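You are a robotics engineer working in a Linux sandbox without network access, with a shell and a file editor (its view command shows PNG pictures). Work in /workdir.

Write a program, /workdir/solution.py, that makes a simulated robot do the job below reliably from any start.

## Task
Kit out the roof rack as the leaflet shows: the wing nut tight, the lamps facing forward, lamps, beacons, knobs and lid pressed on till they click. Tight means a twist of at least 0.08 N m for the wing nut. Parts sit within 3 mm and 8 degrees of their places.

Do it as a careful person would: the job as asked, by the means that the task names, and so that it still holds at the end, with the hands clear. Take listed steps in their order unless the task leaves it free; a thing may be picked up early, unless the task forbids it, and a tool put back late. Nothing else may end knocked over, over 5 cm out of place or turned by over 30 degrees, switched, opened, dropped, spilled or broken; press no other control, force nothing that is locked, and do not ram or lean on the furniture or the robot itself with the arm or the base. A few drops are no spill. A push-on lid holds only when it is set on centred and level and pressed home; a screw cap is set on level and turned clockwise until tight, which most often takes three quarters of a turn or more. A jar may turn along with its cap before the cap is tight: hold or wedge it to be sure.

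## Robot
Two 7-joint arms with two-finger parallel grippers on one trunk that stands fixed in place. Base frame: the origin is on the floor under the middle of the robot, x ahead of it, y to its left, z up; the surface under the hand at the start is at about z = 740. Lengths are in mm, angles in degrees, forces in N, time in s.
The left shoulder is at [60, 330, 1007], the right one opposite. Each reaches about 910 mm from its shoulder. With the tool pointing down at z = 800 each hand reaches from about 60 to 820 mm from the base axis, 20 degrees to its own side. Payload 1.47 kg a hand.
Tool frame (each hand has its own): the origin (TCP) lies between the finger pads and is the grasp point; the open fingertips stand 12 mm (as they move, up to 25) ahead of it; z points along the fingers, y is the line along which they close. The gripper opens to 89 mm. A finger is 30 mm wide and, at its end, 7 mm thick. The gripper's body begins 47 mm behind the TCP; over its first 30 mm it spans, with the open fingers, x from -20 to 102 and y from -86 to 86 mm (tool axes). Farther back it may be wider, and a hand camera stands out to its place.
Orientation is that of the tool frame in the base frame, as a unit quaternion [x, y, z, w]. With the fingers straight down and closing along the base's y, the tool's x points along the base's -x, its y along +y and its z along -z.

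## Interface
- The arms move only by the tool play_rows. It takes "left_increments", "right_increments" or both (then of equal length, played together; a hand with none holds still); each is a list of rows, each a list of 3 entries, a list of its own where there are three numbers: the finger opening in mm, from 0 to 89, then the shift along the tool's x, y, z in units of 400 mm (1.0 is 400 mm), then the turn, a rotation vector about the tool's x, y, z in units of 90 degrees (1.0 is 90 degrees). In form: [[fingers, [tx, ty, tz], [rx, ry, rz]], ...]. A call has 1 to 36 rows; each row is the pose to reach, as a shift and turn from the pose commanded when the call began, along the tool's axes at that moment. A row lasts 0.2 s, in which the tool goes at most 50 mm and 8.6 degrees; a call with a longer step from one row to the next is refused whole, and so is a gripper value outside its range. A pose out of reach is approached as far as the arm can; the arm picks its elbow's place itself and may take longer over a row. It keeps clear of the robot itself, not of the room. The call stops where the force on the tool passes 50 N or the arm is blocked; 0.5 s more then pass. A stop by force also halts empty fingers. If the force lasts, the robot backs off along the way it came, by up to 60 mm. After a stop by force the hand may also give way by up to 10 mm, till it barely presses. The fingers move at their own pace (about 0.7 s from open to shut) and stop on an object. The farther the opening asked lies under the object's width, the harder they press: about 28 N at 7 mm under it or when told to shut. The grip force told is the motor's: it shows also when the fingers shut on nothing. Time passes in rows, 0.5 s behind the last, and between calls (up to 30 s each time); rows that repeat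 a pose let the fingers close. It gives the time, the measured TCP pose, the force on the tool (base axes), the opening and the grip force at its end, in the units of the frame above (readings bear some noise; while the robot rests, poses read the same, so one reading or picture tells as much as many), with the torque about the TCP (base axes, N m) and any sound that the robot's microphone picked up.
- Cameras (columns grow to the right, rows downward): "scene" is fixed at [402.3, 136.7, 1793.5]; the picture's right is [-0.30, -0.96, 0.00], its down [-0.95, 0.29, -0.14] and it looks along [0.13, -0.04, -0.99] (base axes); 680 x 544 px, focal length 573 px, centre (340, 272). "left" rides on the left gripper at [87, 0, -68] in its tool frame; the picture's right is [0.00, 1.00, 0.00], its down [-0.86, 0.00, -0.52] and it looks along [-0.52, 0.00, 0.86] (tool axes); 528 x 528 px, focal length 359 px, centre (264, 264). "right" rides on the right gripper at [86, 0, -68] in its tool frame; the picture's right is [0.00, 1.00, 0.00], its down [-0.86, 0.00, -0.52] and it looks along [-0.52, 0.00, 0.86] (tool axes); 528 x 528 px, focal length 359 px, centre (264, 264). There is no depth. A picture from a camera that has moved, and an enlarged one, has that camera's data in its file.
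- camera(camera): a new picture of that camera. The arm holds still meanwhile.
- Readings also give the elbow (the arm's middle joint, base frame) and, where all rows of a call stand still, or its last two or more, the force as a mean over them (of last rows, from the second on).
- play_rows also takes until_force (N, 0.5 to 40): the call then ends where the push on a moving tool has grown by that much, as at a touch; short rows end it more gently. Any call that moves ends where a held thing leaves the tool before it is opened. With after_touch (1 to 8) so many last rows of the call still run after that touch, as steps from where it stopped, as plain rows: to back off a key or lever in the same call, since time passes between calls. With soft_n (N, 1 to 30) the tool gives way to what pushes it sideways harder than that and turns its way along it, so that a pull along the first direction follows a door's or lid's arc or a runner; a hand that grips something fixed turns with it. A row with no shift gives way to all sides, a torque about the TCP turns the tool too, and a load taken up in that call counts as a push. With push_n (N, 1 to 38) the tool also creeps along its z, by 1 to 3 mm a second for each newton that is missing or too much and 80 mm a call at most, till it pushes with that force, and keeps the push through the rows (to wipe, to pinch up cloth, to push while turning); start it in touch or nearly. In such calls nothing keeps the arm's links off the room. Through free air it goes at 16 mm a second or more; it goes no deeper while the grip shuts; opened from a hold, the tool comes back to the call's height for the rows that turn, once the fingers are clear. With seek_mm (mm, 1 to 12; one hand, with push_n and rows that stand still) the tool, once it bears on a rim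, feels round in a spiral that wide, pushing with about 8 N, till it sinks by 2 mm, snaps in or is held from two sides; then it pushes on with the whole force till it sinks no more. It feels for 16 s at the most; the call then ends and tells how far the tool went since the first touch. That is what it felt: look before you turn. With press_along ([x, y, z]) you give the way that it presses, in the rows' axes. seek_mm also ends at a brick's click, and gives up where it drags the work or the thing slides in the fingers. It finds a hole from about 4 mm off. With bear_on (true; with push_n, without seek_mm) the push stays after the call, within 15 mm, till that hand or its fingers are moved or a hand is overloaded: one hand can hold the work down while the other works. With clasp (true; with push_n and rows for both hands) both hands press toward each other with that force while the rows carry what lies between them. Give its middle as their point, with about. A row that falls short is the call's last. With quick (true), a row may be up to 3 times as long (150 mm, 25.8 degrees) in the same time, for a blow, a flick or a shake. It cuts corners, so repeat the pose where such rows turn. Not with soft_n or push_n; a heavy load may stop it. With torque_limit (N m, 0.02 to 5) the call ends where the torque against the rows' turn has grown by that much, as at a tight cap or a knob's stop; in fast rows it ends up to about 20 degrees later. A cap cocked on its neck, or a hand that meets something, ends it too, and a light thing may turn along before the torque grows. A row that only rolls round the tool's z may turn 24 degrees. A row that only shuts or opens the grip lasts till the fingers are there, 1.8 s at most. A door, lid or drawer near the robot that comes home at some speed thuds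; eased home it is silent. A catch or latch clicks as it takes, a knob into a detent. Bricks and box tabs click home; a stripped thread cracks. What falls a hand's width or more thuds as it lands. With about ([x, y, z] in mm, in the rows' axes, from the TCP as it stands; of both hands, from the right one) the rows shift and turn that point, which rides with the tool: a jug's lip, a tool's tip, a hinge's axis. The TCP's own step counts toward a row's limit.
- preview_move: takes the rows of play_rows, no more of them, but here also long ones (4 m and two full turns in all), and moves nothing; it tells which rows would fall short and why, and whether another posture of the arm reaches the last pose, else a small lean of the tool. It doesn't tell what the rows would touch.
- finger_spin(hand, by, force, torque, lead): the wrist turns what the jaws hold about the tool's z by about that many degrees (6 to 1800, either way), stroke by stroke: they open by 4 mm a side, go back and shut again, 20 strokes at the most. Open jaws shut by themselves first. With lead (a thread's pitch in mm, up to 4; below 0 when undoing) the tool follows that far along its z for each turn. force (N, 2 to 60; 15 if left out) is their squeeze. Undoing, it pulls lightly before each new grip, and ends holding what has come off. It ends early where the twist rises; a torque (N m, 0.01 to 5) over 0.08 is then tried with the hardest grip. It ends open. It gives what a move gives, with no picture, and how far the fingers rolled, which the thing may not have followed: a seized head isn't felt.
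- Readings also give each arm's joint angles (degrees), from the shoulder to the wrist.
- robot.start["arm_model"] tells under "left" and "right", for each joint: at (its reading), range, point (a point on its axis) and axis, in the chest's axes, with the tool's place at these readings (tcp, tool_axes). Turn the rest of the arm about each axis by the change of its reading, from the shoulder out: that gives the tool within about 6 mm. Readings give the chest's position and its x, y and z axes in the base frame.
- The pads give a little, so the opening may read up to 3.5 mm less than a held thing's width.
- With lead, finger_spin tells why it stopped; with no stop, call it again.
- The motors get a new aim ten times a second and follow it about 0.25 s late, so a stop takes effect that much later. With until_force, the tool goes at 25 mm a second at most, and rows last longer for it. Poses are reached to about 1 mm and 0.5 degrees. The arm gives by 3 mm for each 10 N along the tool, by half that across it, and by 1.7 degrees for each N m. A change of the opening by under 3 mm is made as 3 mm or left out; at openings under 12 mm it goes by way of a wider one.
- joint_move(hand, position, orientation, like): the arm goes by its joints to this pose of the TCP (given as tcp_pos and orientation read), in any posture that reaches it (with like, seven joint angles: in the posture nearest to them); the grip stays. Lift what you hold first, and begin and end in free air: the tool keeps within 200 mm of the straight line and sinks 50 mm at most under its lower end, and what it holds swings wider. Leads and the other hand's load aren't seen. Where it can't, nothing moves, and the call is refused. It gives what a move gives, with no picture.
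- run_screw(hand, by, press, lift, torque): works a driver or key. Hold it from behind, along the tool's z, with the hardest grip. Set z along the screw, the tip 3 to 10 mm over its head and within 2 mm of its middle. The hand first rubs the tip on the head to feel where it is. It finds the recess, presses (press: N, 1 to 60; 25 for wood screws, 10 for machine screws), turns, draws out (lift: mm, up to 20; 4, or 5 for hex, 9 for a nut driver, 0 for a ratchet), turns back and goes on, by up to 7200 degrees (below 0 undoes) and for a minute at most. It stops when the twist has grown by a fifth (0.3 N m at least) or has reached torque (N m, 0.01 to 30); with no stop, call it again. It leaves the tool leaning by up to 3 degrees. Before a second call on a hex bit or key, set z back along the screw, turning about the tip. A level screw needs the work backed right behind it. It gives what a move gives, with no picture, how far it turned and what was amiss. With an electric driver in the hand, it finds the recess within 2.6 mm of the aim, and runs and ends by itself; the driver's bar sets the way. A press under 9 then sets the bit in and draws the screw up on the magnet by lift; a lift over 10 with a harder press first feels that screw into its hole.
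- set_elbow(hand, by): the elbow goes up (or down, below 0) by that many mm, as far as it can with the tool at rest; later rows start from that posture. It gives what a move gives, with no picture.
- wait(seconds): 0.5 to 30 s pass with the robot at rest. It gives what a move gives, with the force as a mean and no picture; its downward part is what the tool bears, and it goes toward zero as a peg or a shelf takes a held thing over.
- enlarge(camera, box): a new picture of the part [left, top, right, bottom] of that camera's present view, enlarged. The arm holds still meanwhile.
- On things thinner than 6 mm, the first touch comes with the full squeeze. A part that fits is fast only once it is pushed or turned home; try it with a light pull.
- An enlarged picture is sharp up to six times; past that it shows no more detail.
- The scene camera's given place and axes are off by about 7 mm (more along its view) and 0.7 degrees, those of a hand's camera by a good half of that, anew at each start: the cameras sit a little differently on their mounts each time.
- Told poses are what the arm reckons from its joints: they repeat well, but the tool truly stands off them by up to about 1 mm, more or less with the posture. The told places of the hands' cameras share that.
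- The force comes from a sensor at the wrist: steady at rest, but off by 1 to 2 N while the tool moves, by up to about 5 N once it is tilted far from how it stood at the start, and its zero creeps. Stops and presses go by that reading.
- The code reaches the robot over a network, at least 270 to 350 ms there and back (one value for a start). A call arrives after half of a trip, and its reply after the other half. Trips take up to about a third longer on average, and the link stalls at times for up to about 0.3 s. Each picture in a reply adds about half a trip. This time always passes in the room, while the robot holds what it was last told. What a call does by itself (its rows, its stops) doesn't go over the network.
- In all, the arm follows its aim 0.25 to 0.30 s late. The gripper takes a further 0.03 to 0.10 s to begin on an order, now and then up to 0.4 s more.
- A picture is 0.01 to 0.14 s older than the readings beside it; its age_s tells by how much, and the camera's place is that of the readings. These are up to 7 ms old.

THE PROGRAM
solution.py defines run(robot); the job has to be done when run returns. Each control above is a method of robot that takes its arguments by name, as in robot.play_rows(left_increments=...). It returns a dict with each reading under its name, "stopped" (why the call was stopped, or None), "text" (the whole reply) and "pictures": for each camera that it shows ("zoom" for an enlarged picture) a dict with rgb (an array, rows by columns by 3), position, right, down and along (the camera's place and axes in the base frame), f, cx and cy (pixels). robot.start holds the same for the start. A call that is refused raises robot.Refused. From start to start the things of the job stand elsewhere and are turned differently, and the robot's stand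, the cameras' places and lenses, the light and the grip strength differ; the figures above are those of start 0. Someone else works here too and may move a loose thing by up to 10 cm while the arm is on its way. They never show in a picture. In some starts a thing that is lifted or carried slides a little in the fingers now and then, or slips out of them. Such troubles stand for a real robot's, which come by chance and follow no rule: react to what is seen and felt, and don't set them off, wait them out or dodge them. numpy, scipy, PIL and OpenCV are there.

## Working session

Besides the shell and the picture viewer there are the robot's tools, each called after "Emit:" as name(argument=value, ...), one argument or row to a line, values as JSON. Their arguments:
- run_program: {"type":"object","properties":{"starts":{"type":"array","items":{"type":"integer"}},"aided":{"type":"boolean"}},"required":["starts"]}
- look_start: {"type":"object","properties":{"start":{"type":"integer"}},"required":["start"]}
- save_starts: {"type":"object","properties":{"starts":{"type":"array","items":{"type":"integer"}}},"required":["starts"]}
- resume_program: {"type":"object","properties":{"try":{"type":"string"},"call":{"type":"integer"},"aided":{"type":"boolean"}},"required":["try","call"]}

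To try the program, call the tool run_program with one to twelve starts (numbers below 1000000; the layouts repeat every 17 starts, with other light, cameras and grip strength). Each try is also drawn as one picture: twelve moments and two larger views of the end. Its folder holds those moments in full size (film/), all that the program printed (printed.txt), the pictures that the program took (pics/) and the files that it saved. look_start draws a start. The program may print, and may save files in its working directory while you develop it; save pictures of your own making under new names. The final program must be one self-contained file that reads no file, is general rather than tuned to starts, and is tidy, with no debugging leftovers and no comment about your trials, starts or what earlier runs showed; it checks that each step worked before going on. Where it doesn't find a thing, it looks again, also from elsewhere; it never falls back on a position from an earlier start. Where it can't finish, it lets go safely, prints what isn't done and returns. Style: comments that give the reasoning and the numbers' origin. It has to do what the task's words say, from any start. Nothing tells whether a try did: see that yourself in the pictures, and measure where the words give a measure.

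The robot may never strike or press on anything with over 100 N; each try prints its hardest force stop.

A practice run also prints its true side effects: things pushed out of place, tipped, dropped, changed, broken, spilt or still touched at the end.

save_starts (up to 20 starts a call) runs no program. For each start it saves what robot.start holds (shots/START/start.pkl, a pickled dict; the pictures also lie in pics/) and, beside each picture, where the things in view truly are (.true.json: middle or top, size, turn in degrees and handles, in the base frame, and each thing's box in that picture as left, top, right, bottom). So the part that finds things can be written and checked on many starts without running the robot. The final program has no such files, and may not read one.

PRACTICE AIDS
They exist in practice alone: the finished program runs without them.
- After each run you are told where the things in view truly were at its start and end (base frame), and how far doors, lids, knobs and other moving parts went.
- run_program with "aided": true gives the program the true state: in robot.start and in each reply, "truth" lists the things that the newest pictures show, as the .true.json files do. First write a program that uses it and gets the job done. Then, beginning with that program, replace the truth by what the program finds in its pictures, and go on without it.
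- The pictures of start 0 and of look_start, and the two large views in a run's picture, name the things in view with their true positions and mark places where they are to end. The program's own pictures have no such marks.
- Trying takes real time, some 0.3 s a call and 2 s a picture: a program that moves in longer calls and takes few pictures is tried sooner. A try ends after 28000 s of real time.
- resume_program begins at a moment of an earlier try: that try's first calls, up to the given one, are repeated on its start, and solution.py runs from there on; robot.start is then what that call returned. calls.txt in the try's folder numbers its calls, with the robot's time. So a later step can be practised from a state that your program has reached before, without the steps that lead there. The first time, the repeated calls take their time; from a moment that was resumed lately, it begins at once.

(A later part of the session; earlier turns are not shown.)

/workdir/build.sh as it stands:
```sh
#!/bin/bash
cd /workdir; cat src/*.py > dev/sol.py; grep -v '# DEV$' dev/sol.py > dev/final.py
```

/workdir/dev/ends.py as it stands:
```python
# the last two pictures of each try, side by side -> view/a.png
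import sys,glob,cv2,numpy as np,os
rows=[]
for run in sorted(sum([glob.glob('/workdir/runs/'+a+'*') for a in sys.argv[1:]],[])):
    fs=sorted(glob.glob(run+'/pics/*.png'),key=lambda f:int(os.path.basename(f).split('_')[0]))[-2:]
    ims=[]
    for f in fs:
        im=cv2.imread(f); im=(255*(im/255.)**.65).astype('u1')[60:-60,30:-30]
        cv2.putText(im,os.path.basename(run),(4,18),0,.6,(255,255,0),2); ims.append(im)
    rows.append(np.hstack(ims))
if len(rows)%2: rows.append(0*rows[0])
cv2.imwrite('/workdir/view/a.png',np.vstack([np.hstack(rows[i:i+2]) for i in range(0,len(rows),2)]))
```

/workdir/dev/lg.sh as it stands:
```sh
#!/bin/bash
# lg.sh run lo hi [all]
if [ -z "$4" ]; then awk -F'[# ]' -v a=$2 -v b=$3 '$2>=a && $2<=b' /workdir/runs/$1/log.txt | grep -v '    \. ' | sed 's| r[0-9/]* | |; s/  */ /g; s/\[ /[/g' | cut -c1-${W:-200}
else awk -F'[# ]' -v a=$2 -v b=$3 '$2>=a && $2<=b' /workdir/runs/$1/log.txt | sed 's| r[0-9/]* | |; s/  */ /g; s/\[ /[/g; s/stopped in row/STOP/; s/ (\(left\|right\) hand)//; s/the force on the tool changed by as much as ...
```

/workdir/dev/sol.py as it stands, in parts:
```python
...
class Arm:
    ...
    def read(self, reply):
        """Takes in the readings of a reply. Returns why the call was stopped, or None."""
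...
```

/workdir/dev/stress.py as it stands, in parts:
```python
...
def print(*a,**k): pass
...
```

```bash
cd /workdir; export OMP_NUM_THREADS=1 OPENBLAS_NUM_THREADS=1; pkill -f stress.py; ./build.sh; (cat dev/sol.py dev/hooks.py; echo "run=full") > solution.py; python -c "exec(open('solution.py').read())" && echo ok; cd dev; cp sol.py /tmp/sol_stress.py; nohup nice -n 19 timeout 4000 python stress.py 8,2 4,3 0,3 1,3 13,3 12,3 8,3 2,3 3,3 5,3 6,3 7,3 9,3 10,3 11,3 14,3 15,3 16,3 4,4 13,4 0,4 5,4 8,4 12,4 14,4 7,4 6,4 > /tmp/s1.txt 2>&1 &
```

```text
ok
```

Emit:
run_program(
  starts=[134,135,147,149],
)

```text
start 134: the program ran to its end; ended at 2169 s after 952 calls; force stops 0; side effects: none; picture: runs/037_start134/film.png
truly, at the start (base frame, mm): model jerry can middle [675.0, -246.0, 772.0], turned -174.0 degrees; model jerry can middle [387.0, -352.0, 763.0], turned 180.0 degrees; model jerry can middle [527.0, -269.0, 772.0], turned 99.0 degrees; model cooler middle [735.0, -191.0, 758.0], turned -82.0 degrees; model gas bottle middle [739.0, -11.0, 763.0], turned 57.0 degrees; model fire extinguisher middle [704.0, -309.0, 772.0], turned 5.0 degrees; spare wheel middle [628.0, 245.0, 764.0], turned -107.0 degrees; sand ladder middle [497.0, 245.0, 762.0], turned -90.0 degrees; sand ladder middle [497.0, 183.0, 762.0], turned -90.0 degrees; cooler lid middle [540.0, -331.0, 755.0], turned 158.0 degrees; wing nut middle [598.0, -183.0, 755.0], turned -70.0 degrees; ladder knob middle [370.0, 168.0, 746.0], turned -98.0 degrees; ladder knob middle [420.0, 150.0, 755.0], turned -42.0 degrees; beacon middle [481.0, 92.0, 757.0], turned -179.0 degrees; beacon middle [402.0, 266.0, 757.0], turned -153.0 degrees; spot lamp middle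 [399.0, 5.0, 757.0], turned 111.0 degrees
truly, at the end (base frame, mm): model jerry can middle [478.0, 21.0, 792.0], turned -90.0 degrees; model jerry can middle [478.0, -28.0, 792.0], turned -90.0 degrees; model jerry can middle [478.0, -78.0, 792.0], turned -90.0 degrees; model cooler middle [532.0, 14.0, 782.0], turned 90.0 degrees; model gas bottle middle [533.0, -46.0, 792.0], turned -25.0 degrees; model fire extinguisher middle [532.0, -86.0, 792.0], turned -88.0 degrees; spare wheel middle [622.0, 0.0, 784.0], turned -166.0 degrees; sand ladder middle [617.0, -80.0, 786.0], turned -90.0 degrees; sand ladder middle [618.0, -80.0, 780.0], turned 90.0 degrees; cooler lid middle [532.0, 14.0, 797.0], turned -90.0 degrees; wing nut middle [622.0, -1.0, 807.0], turned 0.0 degrees; ladder knob middle [653.0, -80.0, 796.0], turned 146.0 degrees; ladder knob middle [581.0, -80.0, 796.0], turned -79.0 degrees; beacon middle [682.0, 41.0, 794.0], turned 2.0 degrees; beacon middle [682.0, -95.0, 794.0], turned -75.0 degrees; spot lamp middle [437.0, -85.0, 799.0], turned -87.0 degrees
The rack is kitted out.

start 135: the program ran to its end; ended at 2224 s after 979 calls; force stops 0; side effects: none; picture: runs/037_start135/film.png
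truly, at the start (base frame, mm): model jerry can middle [480.0, -200.0, 772.0], turned -150.0 degrees; model jerry can middle [675.0, -178.0, 772.0], turned 24.0 degrees; model jerry can middle [395.0, -208.0, 772.0], turned 37.0 degrees; model cooler middle [621.0, -60.0, 762.0], turned -96.0 degrees; model gas bottle middle [703.0, -279.0, 754.0], turned -179.0 degrees; model fire extinguisher middle [751.0, -145.0, 763.0], turned -167.0 degrees; spare wheel middle [671.0, 327.0, 764.0], turned -81.0 degrees; sand ladder middle [497.0, 345.0, 762.0], turned -90.0 degrees; sand ladder middle [497.0, 283.0, 762.0], turned -90.0 degrees; cooler lid middle [595.0, -132.0, 755.0], turned 33.0 degrees; wing nut middle [698.0, -87.0, 755.0], turned 76.0 degrees; ladder knob middle [568.0, 243.0, 755.0], turned -8.0 degrees; ladder knob middle [403.0, 123.0, 755.0], turned -172.0 degrees; beacon middle [764.0, 305.0, 748.0], turned 5.0 degrees; beacon middle [692.0, 226.0, 757.0], turned 154.0 degrees; spot lamp middle [394.0, 247.0, 757.0], turned 121.0 degrees
truly, at the end (base frame, mm): model jerry can middle [477.0, 120.0, 792.0], turned -90.0 degrees; model jerry can middle [478.0, 70.0, 792.0], turned -90.0 degrees; model jerry can middle [477.0, 20.0, 792.0], turned -90.0 degrees; model cooler middle [531.0, 112.0, 782.0], turned -90.0 degrees; model gas bottle middle [531.0, 52.0, 792.0], turned 75.0 degrees; model fire extinguisher middle [531.0, 12.0, 792.0], turned -90.0 degrees; spare wheel middle [621.0, 96.0, 784.0], turned 177.0 degrees; sand ladder middle [615.0, 18.0, 786.0], turned -90.0 degrees; sand ladder middle [616.0, 18.0, 780.0], turned -90.0 degrees; cooler lid middle [531.0, 112.0, 797.0], turned 90.0 degrees; wing nut middle [621.0, 97.0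, 807.0], turned 180.0 degrees; ladder knob middle [580.0, 18.0, 796.0], turned -76.0 degrees; ladder knob middle [652.0, 18.0, 796.0], turned -71.0 degrees; beacon middle [681.0, 138.0, 794.0], turned -71.0 degrees; beacon middle [681.0, 2.0, 794.0], turned 117.0 degrees; spot lamp middle [435.0, 13.0, 799.0], turned -90.0 degrees
The rack is kitted out.

start 147: the program ran to its end; ended at 2792 s after 1194 calls; force stops 0; side effects: none; picture: runs/037_start147/film.png
truly, at the start (base frame, mm): model jerry can middle [443.0, -125.0, 772.0], turned 19.0 degrees; model jerry can middle [619.0, -116.0, 772.0], turned 65.0 degrees; model jerry can middle [405.0, -16.0, 772.0], turned 93.0 degrees; model cooler middle [539.0, -261.0, 753.0], turned -173.0 degrees; model gas bottle middle [758.0, 64.0, 754.0], turned 89.0 degrees; model fire extinguisher middle [365.0, -183.0, 748.0], turned -106.0 degrees; spare wheel middle [657.0, 315.0, 764.0], turned -90.0 degrees; sand ladder middle [497.0, 345.0, 762.0], turned -90.0 degrees; sand ladder middle [497.0, 283.0, 762.0], turned -90.0 degrees; cooler lid middle [708.0, -91.0, 755.0], turned -32.0 degrees; wing nut middle [728.0, 167.0, 748.0], turned -65.0 degrees; ladder knob middle [413.0, 183.0, 755.0], turned 18.0 degrees; ladder knob middle [652.0, 218.0, 755.0], turned 126.0 degrees; beacon middle [702.0, 395.0, 748.0], turned 21.0 degrees; beacon middle [808.0, 318.0, 748.0], turned 7.0 degrees; spot lamp middle [508.0, 202.0, 757.0], turned -159.0 degrees
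truly, at the end (base frame, mm): model jerry can middle [482.0, 134.0, 792.0], turned -96.0 degrees; model jerry can middle [477.0, 85.0, 792.0], turned -96.0 degrees; model jerry can middle [472.0, 35.0, 792.0], turned -96.0 degrees; model cooler middle [534.0, 120.0, 782.0], turned -96.0 degrees; model gas bottle middle [528.0, 60.0, 792.0], turned -107.0 degrees; model fire extinguisher middle [524.0, 21.0, 792.0], turned -96.0 degrees; spare wheel middle [623.0, 96.0, 784.0], turned -157.0 degrees; sand ladder middle [608.0, 18.0, 786.0], turned -96.0 degrees; sand ladder middle [608.0, 18.0, 780.0], turned -96.0 degrees; cooler lid middle [534.0, 120.0, 797.0], turned -96.0 degrees; wing nut middle [623.0, 95.0, 807.0], turned -6.0 degrees; ladder knob middle [645.0, 13.0, 796.0], turned -29.0 degrees; ladder knob middle [573.0, 21.0, 796.0], turned -164.0 degrees; beacon middle [687.0, 130.0, 794.0], turned -176.0 degrees; beacon middle [672.0, -6.0, 794.0], turned -61.0 degrees; spot lamp middle [433.0, 70.0, 799.0], turned -96.0 degrees
Trouble with the wing nut: the wing nut did not come between the fingers.
Trouble with the wing nut: the wing nut did not come between the fingers.
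Trouble with the wing nut: the wing nut did not come between the fingers.
Trouble with the wing nut: the wing nut did not come between the fingers.
Trouble with the wing nut: the wing nut did not come between the fingers.
The rack is kitted out.

start 149: the program ran to its end; ended at 2559 s after 1109 calls; force stops 0; side effects: none; picture: runs/037_start149/film.png
truly, at the start (base frame, mm): model jerry can middle [465.0, -232.0, 772.0], turned 60.0 degrees; model jerry can middle [801.0, -2.0, 763.0], turned 35.0 degrees; model jerry can middle [498.0, -353.0, 763.0], turned 156.0 degrees; model cooler middle [645.0, -270.0, 762.0], turned -136.0 degrees; model gas bottle middle [747.0, -185.0, 772.0], turned 83.0 degrees; model fire extinguisher middle [509.0, -280.0, 772.0], turned -173.0 degrees; spare wheel middle [681.0, 174.0, 764.0], turned 162.0 degrees; sand ladder middle [547.0, 245.0, 762.0], turned -90.0 degrees; sand ladder middle [547.0, 183.0, 762.0], turned -90.0 degrees; cooler lid middle [566.0, -233.0, 755.0], turned 101.0 degrees; wing nut middle [794.0, 75.0, 746.0], turned 10.0 degrees; ladder knob middle [535.0, 137.0, 755.0], turned -2.0 degrees; ladder knob middle [547.0, 282.0, 747.0], turned -168.0 degrees; beacon middle [414.0, 193.0, 748.0], turned 146.0 degrees; beacon middle [582.0, 97.0, 757.0], turned -24.0 degrees; spot lamp middle [766.0, -269.0, 757.0], turned 60.0 degrees
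truly, at the end (base frame, mm): model jerry can middle [528.0, 20.0, 792.0], turned -90.0 degrees; model jerry can middle [527.0, -30.0, 792.0], turned -90.0 degrees; model jerry can middle [527.0, -79.0, 792.0], turned -90.0 degrees; model cooler middle [582.0, 12.0, 782.0], turned -90.0 degrees; model gas bottle middle [581.0, -48.0, 792.0], turned -58.0 degrees; model fire extinguisher middle [581.0, -88.0, 792.0], turned -90.0 degrees; spare wheel middle [672.0, -3.0, 784.0], turned -147.0 degrees; sand ladder middle [667.0, -82.0, 786.0], turned -90.0 degrees; sand ladder middle [667.0, -82.0, 780.0], turned -90.0 degrees; cooler lid middle [582.0, 12.0, 797.0], turned 89.0 degrees; wing nut middle [672.0, -3.0, 807.0], turned 0.0 degrees; ladder knob middle [703.0, -82.0, 796.0], turned 177.0 degrees; ladder knob middle [631.0, -82.0, 796.0], turned 59.0 degrees; beacon middle [732.0, -99.0, 794.0], turned -65.0 degrees; beacon middle [732.0, 37.0, 794.0], turned 142.0 degrees; spot lamp middle [486.0, 28.0, 799.0], turned -91.0 degrees
Trouble with the first look round: the lamp bar was not felt where it was seen.
The rack is kitted out.
```

```bash
cd /workdir; export OMP_NUM_THREADS=1 OPENBLAS_NUM_THREADS=1; python dev/ends.py 037; cat /tmp/s1.txt | grep -v '^==' | cut -c1-300; grep -c '^==' /tmp/s1.txt; for r in runs/037_*; do echo $r; grep " twist" $r/log.txt | awk '{printf "%s ",$NF}'; echo; grep -E "rack again" $r/log.txt | awk '{a=$(NF-3); gsub(/\]/,"",a); if (a>0.7||a<-0.7) print}' | cut -c1-120; done
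```

```text
odd  8 2 9 lid [ 798. -106.]t0 [lid r 15 w55 20>20 up0] [ r 8 w55 0>0 ] 3s
odd  4 3 7 beacon [835.  40.]t90 [shove l [ 0. 36.] lay0] [beacon l 19 w24 28>28 lay0] [ r 30 w16 10>71 up9] [ r 13 w16 20>20 ] 29s
odd  4 3 13 green can [840. -88.]t90 [green can r 15 w48 30>30 lay0] [ r 14 w17 20>70 up0] [ r 5 w17 0>0 ] 25s
odd  12 3 5 knob [507. 129.]t0 [knob r 16 w14 0>0 up0] [ r 10 w14 0>0 ] 5s
odd  12 3 17 lamp [ 638. -303.]t90 [ 677. -306.]t90 [lamp r 12 w33 0>0 lay0] [ l 16 w22 65>25 up0] [ l 3 w16 0>0 ] 48s
FAIL 3 3 1 wing nut [744. -43.]t121 [shove r [  0. -66.] lay0] [shove r [  0. -21.] lay0] [shove r [  0. -21.] lay0] [shove r [ 0. 21.] lay0] [shove r [  0. -21.] lay0] [shove r [ 0. 21.] lay0] [shove r [  0. -21.] lay0] [shove r [ 0. 21.] lay0] [shove r [  0. -21.] lay0] [shove r [ 0. 21.] lay0] [s
odd  6 3 10 extinguisher [741. -50.]t90 [extinguisher l 20 w47 27>27 lay0] [ l 23 w15 25>65 up0] [ r 6 w15 0>0 ] 151s
odd  9 3 18 lamp [ 412. -353.]t90 [lamp r 15 w32 0>0 lay0] [ r 16 w22 55>35 up0] [ r 3 w16 0>0 ] 48s
odd  10 3 1 wing nut [789. 275.]t90 [wing nut l 10 w32 20>20 lay0] [ l 27 w32 5>63 up22] [ l 9 w14 0>0 ] 17s
odd  10 3 18 lamp [375. -93.]t90 [lamp l 12 w32 0>0 lay0] [ r 17 w22 60>30 up0] [ r 3 w16 0>0 ] 41s
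odd  11 3 10 extinguisher [ 375. -173.]t90 [extinguisher l 10 w46 3>3 lay0] [ l 39 w15 7>0 lay0] [ l 23 w15 25>65 up0] [ l 6 w15 0>0 ] 383s
odd  15 3 18 lamp [409.  16.]t90 [lamp r 8 w32 0>0 lay0] [ l 16 w22 55>35 up0] [ l 3 w16 0>0 ] 39s
odd  4 4 7 beacon [851.  19.]t90 [beacon l 16 w22 38>38 lay0] [ r 30 w16 10>71 up9] [ r 13 w16 20>20 ] 18s
odd  4 4 13 green can [843. -88.]t90 [green can r 15 w49 30>30 lay0] [ l 15 w17 40>50 up0] [ r 5 w17 0>0 ] 37s
odd  13 4 1 wing nut [791.  79.]t90 [wing nut l 15 w32 23>23 lay0] [ l 27 w32 0>68 up22] [ l 10 w14 0>0 ] 18s
odd  5 4 12 red can [799. -63.]t90 [red can r 14 w56 25>25 lay0] [ r 17 w35 20>70 up0] [ r 5 w17 0>0 ] 47s
odd  5 4 18 lamp [ 426. -160.]t90 [lamp l 13 w30 0>0 lay0] [ r 16 w22 60>30 up0] [ r 3 w16 0>0 ] 36s
odd  8 4 9 lid [ 775. -117.]t32 [lid r 14 w55 25>25 up32] [ r 8 w55 0>0 ] 4s
odd  14 4 1 wing nut [758. 108.]t121 [wing nut l 17 w32 11>11 lay0] [ l 48 w32 1>30 lay0] [ l 26 w32 0>68 up22] [ l 9 w14 0>0 ] 26s
odd  14 4 18 lamp [647. -81.]t90 [lamp r 11 w33 0>0 lay0] [ l 16 w22 65>25 up0] [ l 3 w16 0>0 ] 39s
25
runs/037_start134
0.06 0.08 0.09 0.1 0.1 0.11 0.11 0.11 0.12 0.13 0.13 0.13 0.13 0.13 0.12 0.17 0.21 0.22 
#121 t292 r442/52 rack again [-0.11 -0.2   0.37 -0.04  0.29 -0.07] [0.73, 0.73, 0.73]
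#257 t612 r907/61 rack again [ 0.18 -0.04  0.22 -0.17  0.18  0.1 ] [0.7, 0.7, 0.7]
#288 t677 r988/66 rack again [-0.08  0.06  0.1  -0.02  0.24 -0.09] [0.74, 0.74, 0.74]
#362 t831 r1217/81 rack again [ 0.26  0.1   0.53 -0.16 -0.05 -0.01] [0.68, 0.68, 0.68]
#481 t1092 r1689/108 rack again [-0.19 -0.22  0.03 -0.08  0.2  -0.05] [0.7, 0.7, 0.7]
#530 t1202 r1872/123 rack again [ 0.01  0.01  0.5  -0.04  0.25 -0.09] [0.73, 0.73, 0.72]
#594 t1344 r2114/143 rack again [-0.19 -0.    0.28 -0.11  0.16 -0.  ] [0.71, 0.71, 0.7]
#623 t1410 r2222/154 rack again [ 0.29 -0.03  0.15 -0.14  0.13 -0.01] [0.72, 0.72, 0.71]
#680 t1535 r2427/172 rack again [ 0.21 -0.17  0.23 -0.09  0.26 -0.02] [0.69, 0.69, 0.68]
#709 t1600 r2532/181 rack again [ 0.05  0.08  0.59 -0.14  0.24 -0.02] [0.69, 0.69, 0.68]
#762 t1714 r2738/198 rack again [-0.08  0.09 -0.08 -0.03  0.28 -0.01] [0.68, 0.68, 0.67]
#870 t1954 r3173/231 rack again [ 0.09 -0.15  0.14 -0.15  0.34 -0.07] [0.71, 0.71, 0.68]
runs/037_start135
0.07 0.09 0.09 0.1 0.11 0.11 0.12 0.12 0.12 0.14 0.13 0.13 0.15 0.14 0.14 0.16 0.19 0.19 
#68 t192 r293/44 rack again [-0.2   0.24  0.14  0.09  0.11 -0.04] [0.8, 0.8, 0.8]
#116 t296 r421/53 rack again [-0.35 -0.41 -0.09  0.03  0.17 -0.1 ] [0.81, 0.81, 0.81]
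#276 t658 r909/67 rack again [ 0.03 -0.08 -0.08  0.07  0.34 -0.01] [0.8, 0.8, 0.8]
#312 t727 r1010/74 rack again [-0.14 -0.17  0.52 -0.07  0.13 -0.07] [0.8, 0.8, 0.8]
#348 t800 r1115/81 rack again [ 0.4   0.1   0.07  0.04  0.11 -0.07] [0.79, 0.79, 0.79]
#490 t1116 r1634/132 rack again [ 0.12  0.12 -0.13  0.05  0.17 -0.07] [0.8, 0.8, 0.79]
#590 t1334 r1973/158 rack again [-0.36 -0.09 -0.44 -0.17  0.26 -0.06] [0.77, 0.77, 0.77]
#654 t1493 r2229/200 rack again [ 0.17 -0.03  0.35 -0.02  0.02 -0.04] [0.81, 0.81, 0.77]
#719 t1634 r2456/218 rack again [-0.01  0.14 -0.56  0.02  0.35  0.  ] [0.77, 0.77, 0.77]
#748 t1698 r2558/228 rack again [ 0.14 -0.01  0.2  -0.05  0.14 -0.11] [0.79, 0.79, 0.73]
#969 t2197 r3390/296 rack again [-0.08  0.45 -0.42  0.15  0.32 -0.08] [0.81, 0.81, 0.8]
#978 t2216 r3422/300 rack again [ 0.13 -0.25 -0.05 -0.03 -0.06 -0.05] [0.78, 0.78, 0.71]
runs/037_start147
0.02 0.07 0.11 0.1 0.13 0.11 0.13 0.13 0.13 0.15 0.14 0.14 0.15 0.16 0.24 0.24 
#87 t233 r358/64 rack again [-0.58 -0.58  0.26 -0.07 -0.05 -0.13] [0.67, 0.67, 0.67]
#115 t328 r474/98 rack again [ 0.25 -0.03  0.64  0.01  0.1  -0.02] [0.74, 0.74, 0.74]
#133 t372 r524/110 rack again [ 0.14  0.15  0.38 -0.07 -0.05 -0.02] [0.71, 0.71, 0.71]
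#169 t458 r613/129 rack again [-0.1  -0.25  0.46 -0.25  0.06 -0.06] [0.78, 0.78, 0.78]
#187 t500 r659/141 rack again [-0.22  0.01  0.3  -0.17  0.07 -0.05] [0.78, 0.78, 0.78]
#200 t544 r723/154 rack again [-0.03 -0.12 -0.13 -0.01  0.19  0.  ] [0.75, 0.75, 0.75]
#218 t590 r783/165 rack again [ 0.05  0.05  0.25 -0.02  0.11 -0.01] [0.76, 0.76, 0.76]
#232 t638 r846/179 rack again [-0.03 -0.12  0.49 -0.1   0.05  0.  ] [0.73, 0.73, 0.72]
#291 t752 r999/197 rack again [ 0.46 -0.15  0.67 -0.04  0.04 -0.06] [0.71, 0.71, 0.71]
#421 t1041 r1471/206 rack again [ 0.15 -0.81  0.54 -0.1  -0.07 -0.11] [0.71, 0.71, 0.71]
#449 t1093 r1556/210 rack again [ 0.02  0.01  0.36 -0.04  0.02 -0.07] [0.76, 0.76, 0.76]
#521 t1240 r1811/228 rack again [ 0.08  0.51 -0.14  0.15  0.37  0.  ] [0.74, 0.74, 0.74]
#598 t1420 r2110/270 rack again [ 0.01 -0.58  0.6  -0.13 -0.03 -0.09] [0.77, 0.77, 0.77]
#669 t1571 r2372/301 rack again [ 0.11  0.16  0.45 -0.2  -0.02  0.1 ] [0.77, 0.77, 0.76]
#736 t1715 r2604/317 rack again [-0.07  0.02 -0.17  0.08  0.31 -0.08] [0.76, 0.76, 0.75]
#805 t1911 r3120/523 rack again [ 0.26 -0.13 -0.15  0.08  0.29 -0.01] [0.75, 0.75, 0.74]
#899 t2141 r3484/573 rack again [ 0.12  0.31  0.27  0.11  0.39 -0.04] [0.75, 0.75, 0.75]
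#927 t2202 r3577/582 rack again [-0.04  0.13 -0.09  0.16  0.3  -0.05] [0.77, 0.77, 0.77]
#1079 t2561 r4135/655 rack again [-0.04 -0.36  0.46 -0.12 -0.06 -0.19] [0.76, 0.75, 0.72]
#1184 t2765 r4464/681 rack again [-0.02 -0.18  0.37 -0.15 -0.06 -0.13] [0.77, 0.75, 0.72]
runs/037_start149
0.05 0.08 0.11 0.11 0.12 0.12 0.13 0.13 0.14 0.14 0.16 0.15 0.15 0.18 0.19 
#118 t284 r389/55 rack again [-0.15 -0.22  0.16 -0.07  0.24 -0.01] [0.73, 0.73, 0.73]
#193 t437 r568/77 rack again [ 0.35 -0.11  0.17 -0.11  0.19 -0.01] [0.77, 0.77, 0.77]
#295 t679 r938/81 rack again [ 0.05  0.15  0.24 -0.12  0.19 -0.05] [0.76, 0.76, 0.76]
#325 t740 r1013/86 rack again [ 0.04 -0.07  0.23 -0.11  0.11  0.  ] [0.78, 0.78, 0.78]
#373 t841 r1133/93 rack again [ 0.02 -0.01 -0.01 -0.12  0.22 -0.01] [0.75, 0.75, 0.75]
#446 t1002 r1373/114 rack again [ 0.06  0.11  0.39 -0.13  0.15 -0.02] [0.77, 0.77, 0.77]
#482 t1072 r1508/121 rack again [-0.73 -0.29  0.34 -0.13  0.14 -0.17] [0.77, 0.77, 0.77]
#537 t1190 r1706/136 rack again [ 0.01  0.34 -0.01  0.02  0.26 -0.03] [0.71, 0.72, 0.71]
#618 t1367 r2004/160 rack again [-0.13 -0.22  0.28 -0.13  0.15 -0.01] [0.77, 0.77, 0.77]
#683 t1498 r2226/179 rack again [-0.07 -0.03 -0.06 -0.07  0.11 -0.  ] [0.75, 0.76, 0.75]
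#712 t1563 r2333/190 rack again [ 0.12 -0.07  0.32 -0.12  0.21 -0.01] [0.77, 0.77, 0.76]
#740 t1623 r2431/199 rack again [ 0.16 -0.04 -0.04 -0.17  0.12 -0.01] [0.78, 0.78, 0.77]
#795 t1743 r2630/215 rack again [ 0.17  0.05  0.19 -0.1   0.13 -0.01] [0.77, 0.77, 0.76]
#823 t1801 r2728/224 rack again [ 0.12 -0.1  -0.01 -0.08  0.21  0.  ] [0.76, 0.76, 0.74]
#970 t2200 r3429/324 rack again [ 0.17 -0.42  0.16  0.01  0.18 -0.05] [0.7, 0.7, 0.69]
#1108 t2550 r3990/394 rack again [-0.17 -0.29 -0.07  0.04  0.2  -0.11] [0.7, 0.7, 0.58]
```

View /workdir/view/a.png

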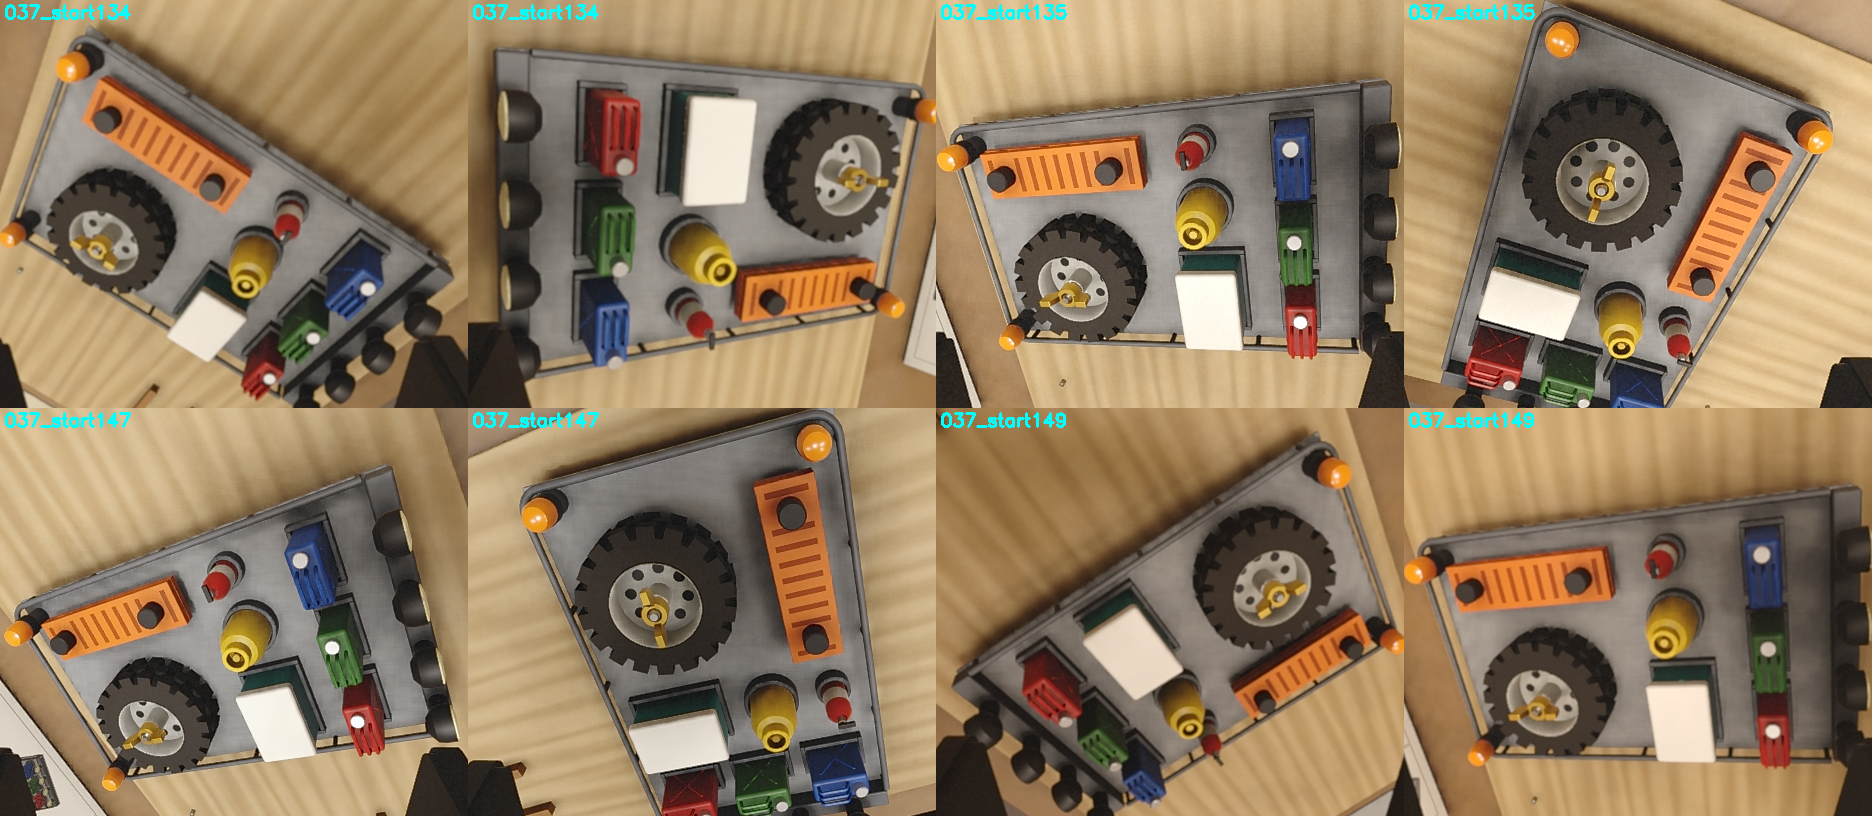

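```bash
cd /workdir; grep -E "rack again|wide|TROUBLE|=== STEP|^#[0-9]+ t[0-9]+ r[0-9/]+ (move|free|cornered|look|hover|held|twist)" runs/037_start147/log.txt | sed -E 's/ t[0-9]+ r[0-9/]+//' | awk '/STEP 2 /{exit} {print}' | cut -c1-200
```

```text
#44 === STEP 0 wheel
#50 look wheel [47, 50] [656.42 315.47 763.78] tilt 0.0 yaw 1 c0.91 e0.56  
#50 move wheel left 5.28 84 True [ 656.42  315.47  769.28 -108.9  -143.32   -0.  ] [621.31  97.5  790.72 166.26  68.98  -0.  ]
#52 hover wheel [52] [656.72 315.2  763.78] tilt 0.3 yaw 106 c0.87 e0.53 [ 0.3  -0.27 -0.    0.28  0.11  0.1 ] 
#58 held wheel [58] [621.55  96.56 838.96] tilt 0.4 yaw 46 c0.88 e0.48 [-0.58 -0.1   0.29 -0.31 -0.02 -0.02] 
#68 rack again [ 0.05 -0.06  0.43 -0.09 -0.1   0.13] [0.68, 0.68, 0.68]
#73 look wheel [71, 73] [621.61  97.55 784.54] tilt 0.0 yaw 23 c0.88 e0.54  
#73 === STEP 1 wing nut
#79 look wing nut [76, 79] [727.44 167.67 748.29] tilt 82.8 yaw -65 c0.69 e0.87  
#79 cornered
#79 free wing nut None 19.9
#87 rack again [-0.58 -0.58  0.26 -0.07 -0.05 -0.13] [0.67, 0.67, 0.67]
#93 look wing nut [90, 93] [732.72 161.37 748.03] tilt 87.3 yaw -45 c0.66 e0.84  
#93 cornered
#93 free wing nut None 18.38
#101 rack again [-0.19  0.19  0.18 -0.14  0.17  0.04] [0.79, 0.79, 0.79]
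#107 look wing nut [104, 107] [729.61 146.17 748.37] tilt 83.4 yaw -30 c0.61 e0.86  
#107 cornered
#107 free wing nut (30.3, 27.0) 18.96
#115 rack again [ 0.25 -0.03  0.64  0.01  0.1  -0.02] [0.74, 0.74, 0.74]
#121 look wing nut [118, 121] [734.47 141.21 747.41] tilt 89.9 yaw 2 c0.61 e0.87  
#121 move wing nut left 53.3 15.7 False [ 738.74  141.34  770.87 -178.96   -2.65  -18.58] [ 623.13  292.25  779.75 -110.4  -110.4   -29.58]
#123 hover wing nut [123] [734.03 141.12 747.38] tilt 89.9 yaw 2 c0.58 e0.81 [-0.44 -0.09 -0.03  0.02 -0.02 -0.02] 
#128 TROUBLE the wing nut did not come between the fingers
#133 rack again [ 0.14  0.15  0.38 -0.07 -0.05 -0.02] [0.71, 0.71, 0.71]
#139 look wing nut [136, 139] [732.58 136.97 747.69] tilt 88.4 yaw 2 c0.56 e0.87  
#139 move wing nut left 69.93 15.7 False [735.71 137.68 771.32 177.24   3.53  22.68] [ 623.13  290.21  779.38 -107.28 -107.28  -33.83]
#141 hover wing nut [141] [732.56 137.06 747.74] tilt 88.3 yaw 1 c0.78 e0.88 [-0.01  0.09  0.05 -0.1   0.01 -0.22] 
#146 TROUBLE the wing nut did not come between the fingers
#151 rack again [ 0.12  0.31  0.24 -0.14 -0.11  0.13] [0.7, 0.7, 0.7]
#157 look wing nut [154, 157] [730.77 133.6  747.86] tilt 87.5 yaw 1 c0.57 e0.87  
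#157 move wing nut left 87.88 15.7 False [734.75 134.71 771.36 176.68   3.62  19.37] [ 623.13  290.21  779.38 -107.28 -107.28  -33.83]
#159 hover wing nut [159] [730.62 133.56 747.92] tilt 87.4 yaw 1 c0.75 e0.91 [-0.15 -0.04  0.06 -0.1   0.01 -0.22] 
#164 TROUBLE the wing nut did not come between the fingers
#169 rack again [-0.1  -0.25  0.46 -0.25  0.06 -0.06] [0.78, 0.78, 0.78]
#175 look wing nut [172, 175] [728.9  129.93 748.54] tilt 90.2 yaw 0 c0.55 e0.86  
#175 move wing nut left 102.2 15.7 False [ 733.17  129.81  772.01 -178.85   -0.06  -18.59] [ 623.13  290.21  779.38 -107.28 -107.28  -33.83]
#177 hover wing nut [177] [728.82 129.82 748.55] tilt 90.1 yaw -0 c0.64 e0.88 [-0.08 -0.11  0.01 -0.09  0.01 -0.21] 
#182 TROUBLE the wing nut did not come between the fingers
#187 rack again [-0.22  0.01  0.3  -0.17  0.07 -0.05] [0.78, 0.78, 0.78]
#192 look wing nut [190, 192] [729.36 126.77 748.17] tilt 86.6 yaw -10 c0.51 e0.87  
#192 cornered
#192 free wing nut None 15.67
#200 rack again [-0.03 -0.12 -0.13 -0.01  0.19  0.  ] [0.75, 0.75, 0.75]
#206 look wing nut [203, 206] [731.78 137.9  747.84] tilt 87.5 yaw -9 c0.58 e0.87  
#206 move wing nut left 73.02 15.7 False [735.35 138.39 771.41 174.98 -11.45  20.91] [ 623.13  290.21  779.38 -107.28 -107.28  -33.83]
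#208 hover wing nut [208] [731.86 137.93 747.84] tilt 87.6 yaw -9 c0.72 e0.85 [0.09 0.03 0.   0.11 0.   0.04] 
#213 TROUBLE the wing nut did not come between the fingers
#218 rack again [ 0.05  0.05  0.25 -0.02  0.11 -0.01] [0.76, 0.76, 0.76]
#224 look wing nut [221, 224] [729.59 134.62 748.45] tilt 86.4 yaw -11 c0.60 e0.86  
#224 cornered
#224 free wing nut None 23.84
#232 rack again [-0.03 -0.12  0.49 -0.1   0.05  0.  ] [0.73, 0.73, 0.72]
#238 look wing nut [235, 238] [735.93 131.63 747.03] tilt 90.0 yaw 19 c0.66 e0.81  
#238 move wing nut left 49.17 15.7 False [745.55 134.92 768.59 -29.07 172.63   1.27] [628.2  304.28 777.68 -87.81 152.1    3.83]
#241 hover wing nut [241] [735.97 131.58 747.02] tilt 90.0 yaw 19 c0.78 e0.83 [ 0.04 -0.06 -0.   -0.05  0.16  0.04] 
#247 held wing nut [247] [623.68 294.94 782.36] tilt 90.4 yaw 61 c0.30 e0.63 [-0.44 -0.93 -0.75 -0.02  0.54 -0.72] 
#256 look wing nut [254, 256] [626.38 294.78 756.16] tilt 90.0 yaw 86 c0.72 e0.84  
#256 move wing nut left 26.9 31.8 False [ 636.97  294.08  777.31 -179.57    5.88    7.84] [615.26 309.04 776.79 114.53 -66.12  70.18]
#258 hover wing nut [258] [626.29 294.84 756.14] tilt 89.9 yaw 86 c0.42 e0.88 [-0.09  0.06 -0.02 -0.05 -0.05  0.06] 
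#264 held wing nut [264] [623.56 295.53 783.74] tilt 22.0 yaw 30 c0.82 e0.92 [-0.3   0.    0.38  0.25  0.06 -0.16] 
#273 look wing nut [271, 273] [619.49 297.99 757.19] tilt 0.0 yaw 30 c0.27 e0.84  
#273 move wing nut left 8.58 14.0 True [619.49 297.99 777.5  173.9   46.45  -0.  ] [ 620.77   97.06  828.28 -180.     -0.11   -0.  ]
#275 hover wing nut [275] [619.51 297.56 757.2 ] tilt 0.0 yaw -150 c0.20 e0.91 [ 0.02 -0.43  0.01 -0.01  0.01 -0.1 ] 
#281 held wing nut [281] [621.25  96.72 831.17] tilt 0.3 yaw 180 c-0.02 e0.91 [ 0.21  0.02  0.01 -0.02  0.17  0.11] 
#291 rack again [ 0.46 -0.15  0.67 -0.04  0.04 -0.06] [0.71, 0.71, 0.71]
#296 look wing nut [294, 296] [621.47  97.3  813.38] tilt 0.0 yaw -180 c0.72 e0.88  
#387 twist 0.24
#393 rack again [-2.67  5.48 -0.42 -0.15  0.42 -6.14] [0.26, 0.32, 0.79]
#398 look wing nut [396, 398] [621.96  95.61 808.05] tilt 0.0 yaw 174 c0.68 e0.85  
```

```bash
cd /workdir; W=190 dev/lg.sh 037_start147 123 128 a; echo; W=190 dev/lg.sh 037_start147 141 146 a; echo; W=170 dev/lg.sh 037_start147 360 390 a | grep -v twist | awk 'NR<16 || NR>24'; grep -E "TROUBLE|calibrated" runs/037_start149/log.txt; W=190 dev/lg.sh 037_start149 14 26 a
```

```text
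#123 t354 hover wing nut [123] [734.03 141.12 747.38] tilt 89.9 yaw 2 c0.58 e0.81 [-0.44 -0.09 -0.03 0.02 -0.02 -0.02] 
#124 t357 . l [738.3 141.6 791.9] tilt [12. 0.2] gap 22.4 0.1 F [-0.1 -0.1 0.1] M [0.02, -0.03, 0.0] 
#125 t359 . l [738.3 140.8 770.8] tilt [11.5 0.4] gap 22.4 0.1 F [-0.5 -0.2 0.2] M [0.04, -0.08, 0.0] 
#126 t360 . l [739.3 140.8 773.1] tilt [11.8 0.3] gap 9.1 17.3 F [1.2 -0.8 2.8] M [0.04, -0.09, 0.01] 
#127 t362 . l [738.2 140.9 770.1] tilt [11.7 0.3] gap 22.8 0.1 F [-0.2 -0.1 0.3] M [0.04, -0.03, 0.0] 
#128 t363 . l [738.6 141.6 792.6] tilt [11.7 0.4] gap 22.8 0.1 F [-0.7 -0.4 -0.3] M [0.07, -0.12, 0.0] 
#128 t363 TROUBLE the wing nut did not come between the fingers

#141 t395 hover wing nut [141] [732.56 137.06 747.74] tilt 88.3 yaw 1 c0.78 e0.88 [-0.01 0.09 0.05 -0.1 0.01 -0.22] 
#142 t398 . l [735.9 138.6 794.5] tilt [14.5 -1. ] gap 22.4 0.1 F [-0.7 -0.1 0.4] M [0.01, -0.1, -0.01] 
#143 t400 . l [735.6 137.9 770.8] tilt [14.8 -1.2] gap 22.4 0.0 F [-0.6 -0.3 0.3] M [0.04, -0.09, 0.0] 
#144 t401 . l [736.7 138.2 773.1] tilt [15. -1.3] gap 8.8 5.1 F [0.1 0.3 3.2] M [0.04, -0.11, 0.0] 
#145 t402 . l [735.3 137.9 771. ] tilt [14.7 -1.7] gap 22.8 0.1 F [-0.7 -0.3 0.5] M [0.04, -0.1, 0.0] 
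#146 t404 . l [735.8 138.1 793.6] tilt [14.5 -0.9] gap 22.8 0.1 F [-0.6 -0.4 0.2] M [0.07, -0.1, 0.0] 
#146 t404 TROUBLE the wing nut did not come between the fingers

#360 t931 . l [622.1 98. 836.4] tilt [0.2 0.1] gap 8.4 0.2 F [-0.7 -0.8 -0.2] M [0.03, -0.18, 0.02] 
#361 t932 . l [622. 98. 836.2] tilt [-0.3 0.4] gap 42.3 0.0 F [-1. -0.4 0.3] M [0.07, -0.16, 0.01] 
#362 t935 . l [621.8 97.7 836.3] tilt [-0.1 0.2] gap 42.3 0.1 F [-0.8 -0.4 0.3] M [0.07, -0.12, 0.01] 
#363 t936 . l [621.2 96.6 835.2] tilt [-0.1 -0. ] gap 42.3 0.0 F [-1. -0.7 0. ] M [0.13, -0.15, 0.01] 
#364 t938 . l [621.6 97.4 835.1] tilt [-0.1 0.1] gap 8.8 0.1 F [-1. -0.3 0.1] M [0.06, -0.16, 0.01] 
#365 t946 . l [621.3 97.3 835.2] tilt [0.2 -0.3] gap 8.8 0.4 F [-1. -0.2 0.1] M [0.06, -0.11, 0.02] 
#366 t947 . l [621.4 97.4 835.3] tilt [-0.1 -0.1] gap 8.8 1.0 F [-1.6 0. -0.1] M [0.02, -0.17, 0.02] 
#367 t948 . l [621.4 97.4 835.4] tilt [-0.1 -0.1] gap 42.0 0.1 F [-1. 0. 0.1] M [0.02, -0.16, 0.01] 
#368 t950 . l [621.5 97.6 835.3] tilt [-0.1 -0. ] gap 42.0 0.0 F [-1.2 -0.9 0.2] M [0.13, -0.18, 0.0] 
#369 t951 . l [621.5 97.5 835.3] tilt [-0.1 -0. ] gap 42.0 0.1 F [-0.9 0.1 0.2] M [0.01, -0.13, 0.01] 
#370 t953 . l [621.5 97.5 835.2] tilt [-0.1 -0. ] gap 9.4 0.1 F [-0.8 0. 0.1] M [0.01, -0.13, 0.01] 
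#371 t955 . l [621.6 97.6 835.2] tilt [-0.1 0.1] gap 8.8 0.0 F [-0.8 -0.2 0.1] M [0.06, -0.11, 0.01] STOP 7: the torque grew by the amount asked 
#372 t957 . l [621.7 97.5 835.2] tilt [-0. 0.1] gap 9.1 0.6 F [-0.9 -0.1 0. ] M [0.03, -0.14, 0.03] 
#373 t958 . l [621.6 97.5 835.3] tilt [-0. 0.1] gap 10.1 2.1 F [-0.9 -0.4 0. ] M [0.09, -0.14, 0.08] 
#374 t960 . l [621.6 97.5 835.3] tilt [-0.1 0.1] gap 10.5 3.5 F [-0.8 0.1 0.1] M [0.03, -0.09, 0.12] 
#384 t974 . l [621.4 97.5 835.2] tilt [0.3 0.2] gap 11.2 5.0 F [-0.9 -0.3 0. ] M [0.05, -0.16, 0.16] 
#385 t976 . l [621.3 97.6 835.2] tilt [0.1 0.1] gap 11.5 6.3 F [-1.3 -0.3 0.3] M [0.05, -0.14, 0.17] 
#386 t978 . l [621.2 97.6 835.2] tilt [0.1 0.1] gap 11.9 8.0 F [-1.6 -0.3 -0.2] M [0.02, -0.22, 0.25] 
#387 t979 . l [621.5 97.4 835.1] tilt [0. -0.] gap 8.8 0.1 F [-1.1 -0.4 0.1] M [0.07, -0.16, 0.01] STOP 3: the held thing left the tool 
#388 t981 . l [621.6 97.3 835.1] tilt [0. -0.] gap 41.6 0.1 F [-1. -0.3 -0.1] M [0.07, -0.16, 0.01] 
#389 t982 . l [621.7 97.4 860.6] tilt [0. -0.] gap 41.6 0.0 F [-1.1 -0.2 0.2] M [0.05, -0.16, 0.01] 
#390 t987 . l [471.2 21.4 975.8] tilt [13. -6.6] gap 88.9 0.1 F [-1.2 -0.5 0.1] M [0.1, -0.19, 0.04] 
#23 t51 r58/3 TROUBLE the lamp bar was not felt where it was seen
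#63 t130 r155/8 calibrated left 0.75 [614.33 -30.65 770.2    0.01   0.11   0.01] [1.05 2.46 9.09 0.44 0.11 0.1 ]
#84 t176 r218/10 calibrated right 0.81 [614.31 -29.86 768.97  -0.15   0.06   0.07] [-2.6   3.74  0.71 -0.13  0.03  0.16]
#14 t28 . l [639. -31. 933.] tilt [-0.1 -0.1] gap 88.8 0.1 F [-0.1 0.1 -0.1] M [-0.01, -0.01, 0.0] 
#16 t32 . l [542.3 45.8 918.2] tilt [12.2 -8.4] gap 88.8 0.0 F [-0.3 0.2 -0.1] M [-0.02, -0.03, 0.0] 
#18 t41 . l [501.6 -25.6 918.9] tilt [12.2 -8.6] gap 88.8 0.2 F [-0.4 0.1 -0.2] M [-0.03, -0.05, 0.01] 
#20 t44 . l [485.4 -30.1 860.3] tilt [-0.3 0.2] gap 19.5 0.1 F [-0.3 0. 0.1] M [-0.01, -0.04, 0.0] 
#22 t46 . l [484.6 -30.3 826.2] tilt [-0. -0.1] gap 0.0 20.5 F [-0.3 0. -0.1] M [-0.01, -0.04, 0.0] 
#23 t51 . l [486. -30. 808.5] tilt [-0. -0.1] gap 0.0 20.3 F [-0.3 -0.2 0.1] M [0.02, -0.03, 0.0] 
#23 t51 TROUBLE the lamp bar was not felt where it was seen
#24 t57 . l [448.7 219.5 969.9] tilt [29. 1.1] gap 88.5 0.0 F [-0.3 0.1 -0.1] M [-0.02, -0.05, -0.01] 
#25 t58 . l [446.4 229.7 976.8] tilt [29.6 0. ] gap 88.5 0.1 F [-0.5 0.2 -0.1] M [-0.03, -0.06, -0.01] 
```

```bash
cd /workdir; sed -n 369,376p runs/037_start147/calls.txt | cut -c1-300; for s in 134 135 149; do grep -n "torque grew" runs/037_start$s/log.txt | cut -c1-220; done; W=150 dev/lg.sh 037_start147 297 360 a | awk '{print}' | grep -E "M \[[^]]*, -?0\.(0[3-9]|[1-9][0-9]?)\]|STOP"; ls runs/037_start147/film
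```

```text
369 951.4 s play_rows
370 952.9 s play_rows
371 955.1 s play_rows
372 956.6 s play_rows
373 958.0 s play_rows
374 959.6 s play_rows
375 961.1 s play_rows
376 962.5 s play_rows
206:#201 t504 r746/54    . l [621.7  -1.1 834.3] tilt [-0.1  0.1] gap 9.2 0.8 F [-0.1  0.  -0.2] M [0.05, 0.02, 0.02] stopped in row 12 (left hand): the torque grew by the amount asked 
200:#196 t504 r682/55    . l [620.7  97.4 833.9] tilt [-0.1  0.2] gap 9.6 1.3 F [-0.2 -0.5 -0.1] M [0.07, 0.03, 0.04] stopped in row 12 (left hand): the torque grew by the amount asked 
258:#274 t645 r880/79    . r [672.6  -2.8 834.2] tilt [-0.3  0.1] gap 9.2 1.0 F [-0.2  0.7  0.1] M [-0.01, 0.0, 0.0] stopped in row 13 (right hand): the torque grew by the amount asked 
#300 t777 . l [621. 96.6 840.6] tilt [-0.2 -0.1] gap 8.8 0.3 F [-0.7 0. 0.2] M [0.01, -0.08, 0.03] 
#323 t838 . l [621.4 97.2 839. ] tilt [0.1 0.1] gap 8.8 0.8 F [-0.9 -0.2 0.5] M [0.04, -0.14, 0.03] 
#329 t853 . l [621.7 97.5 838.8] tilt [0.1 -0.3] gap 9.4 0.7 F [-0.8 -0.5 0.6] M [0.04, -0.1, 0.03] 
00_0s.png
01_58s.png
02_144s.png
03_267s.png
04_441s.png
05_700s.png
06_964s.png
07_1256s.png
08_1549s.png
09_1927s.png
10_2376s.png
11_2792s.png
```

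```bash
cd /workdir; python - <<'E'
import cv2,numpy as np
ims=[cv2.imread(f'runs/037_start147/film/{n}.png') for n in ('05_700s','06_964s','07_1256s')]
print(ims[0].shape); h,w=ims[0].shape[:2]
cv2.imwrite('view/a.png',np.hstack([cv2.resize(i[int(h*.2):int(h*.75),int(w*.25):int(w*.7)],None,fx=600/(w*.45),fy=600/(w*.45),interpolation=cv2.INTER_CUBIC) for i in ims]))
E
```

```text
(400, 640, 3)
```

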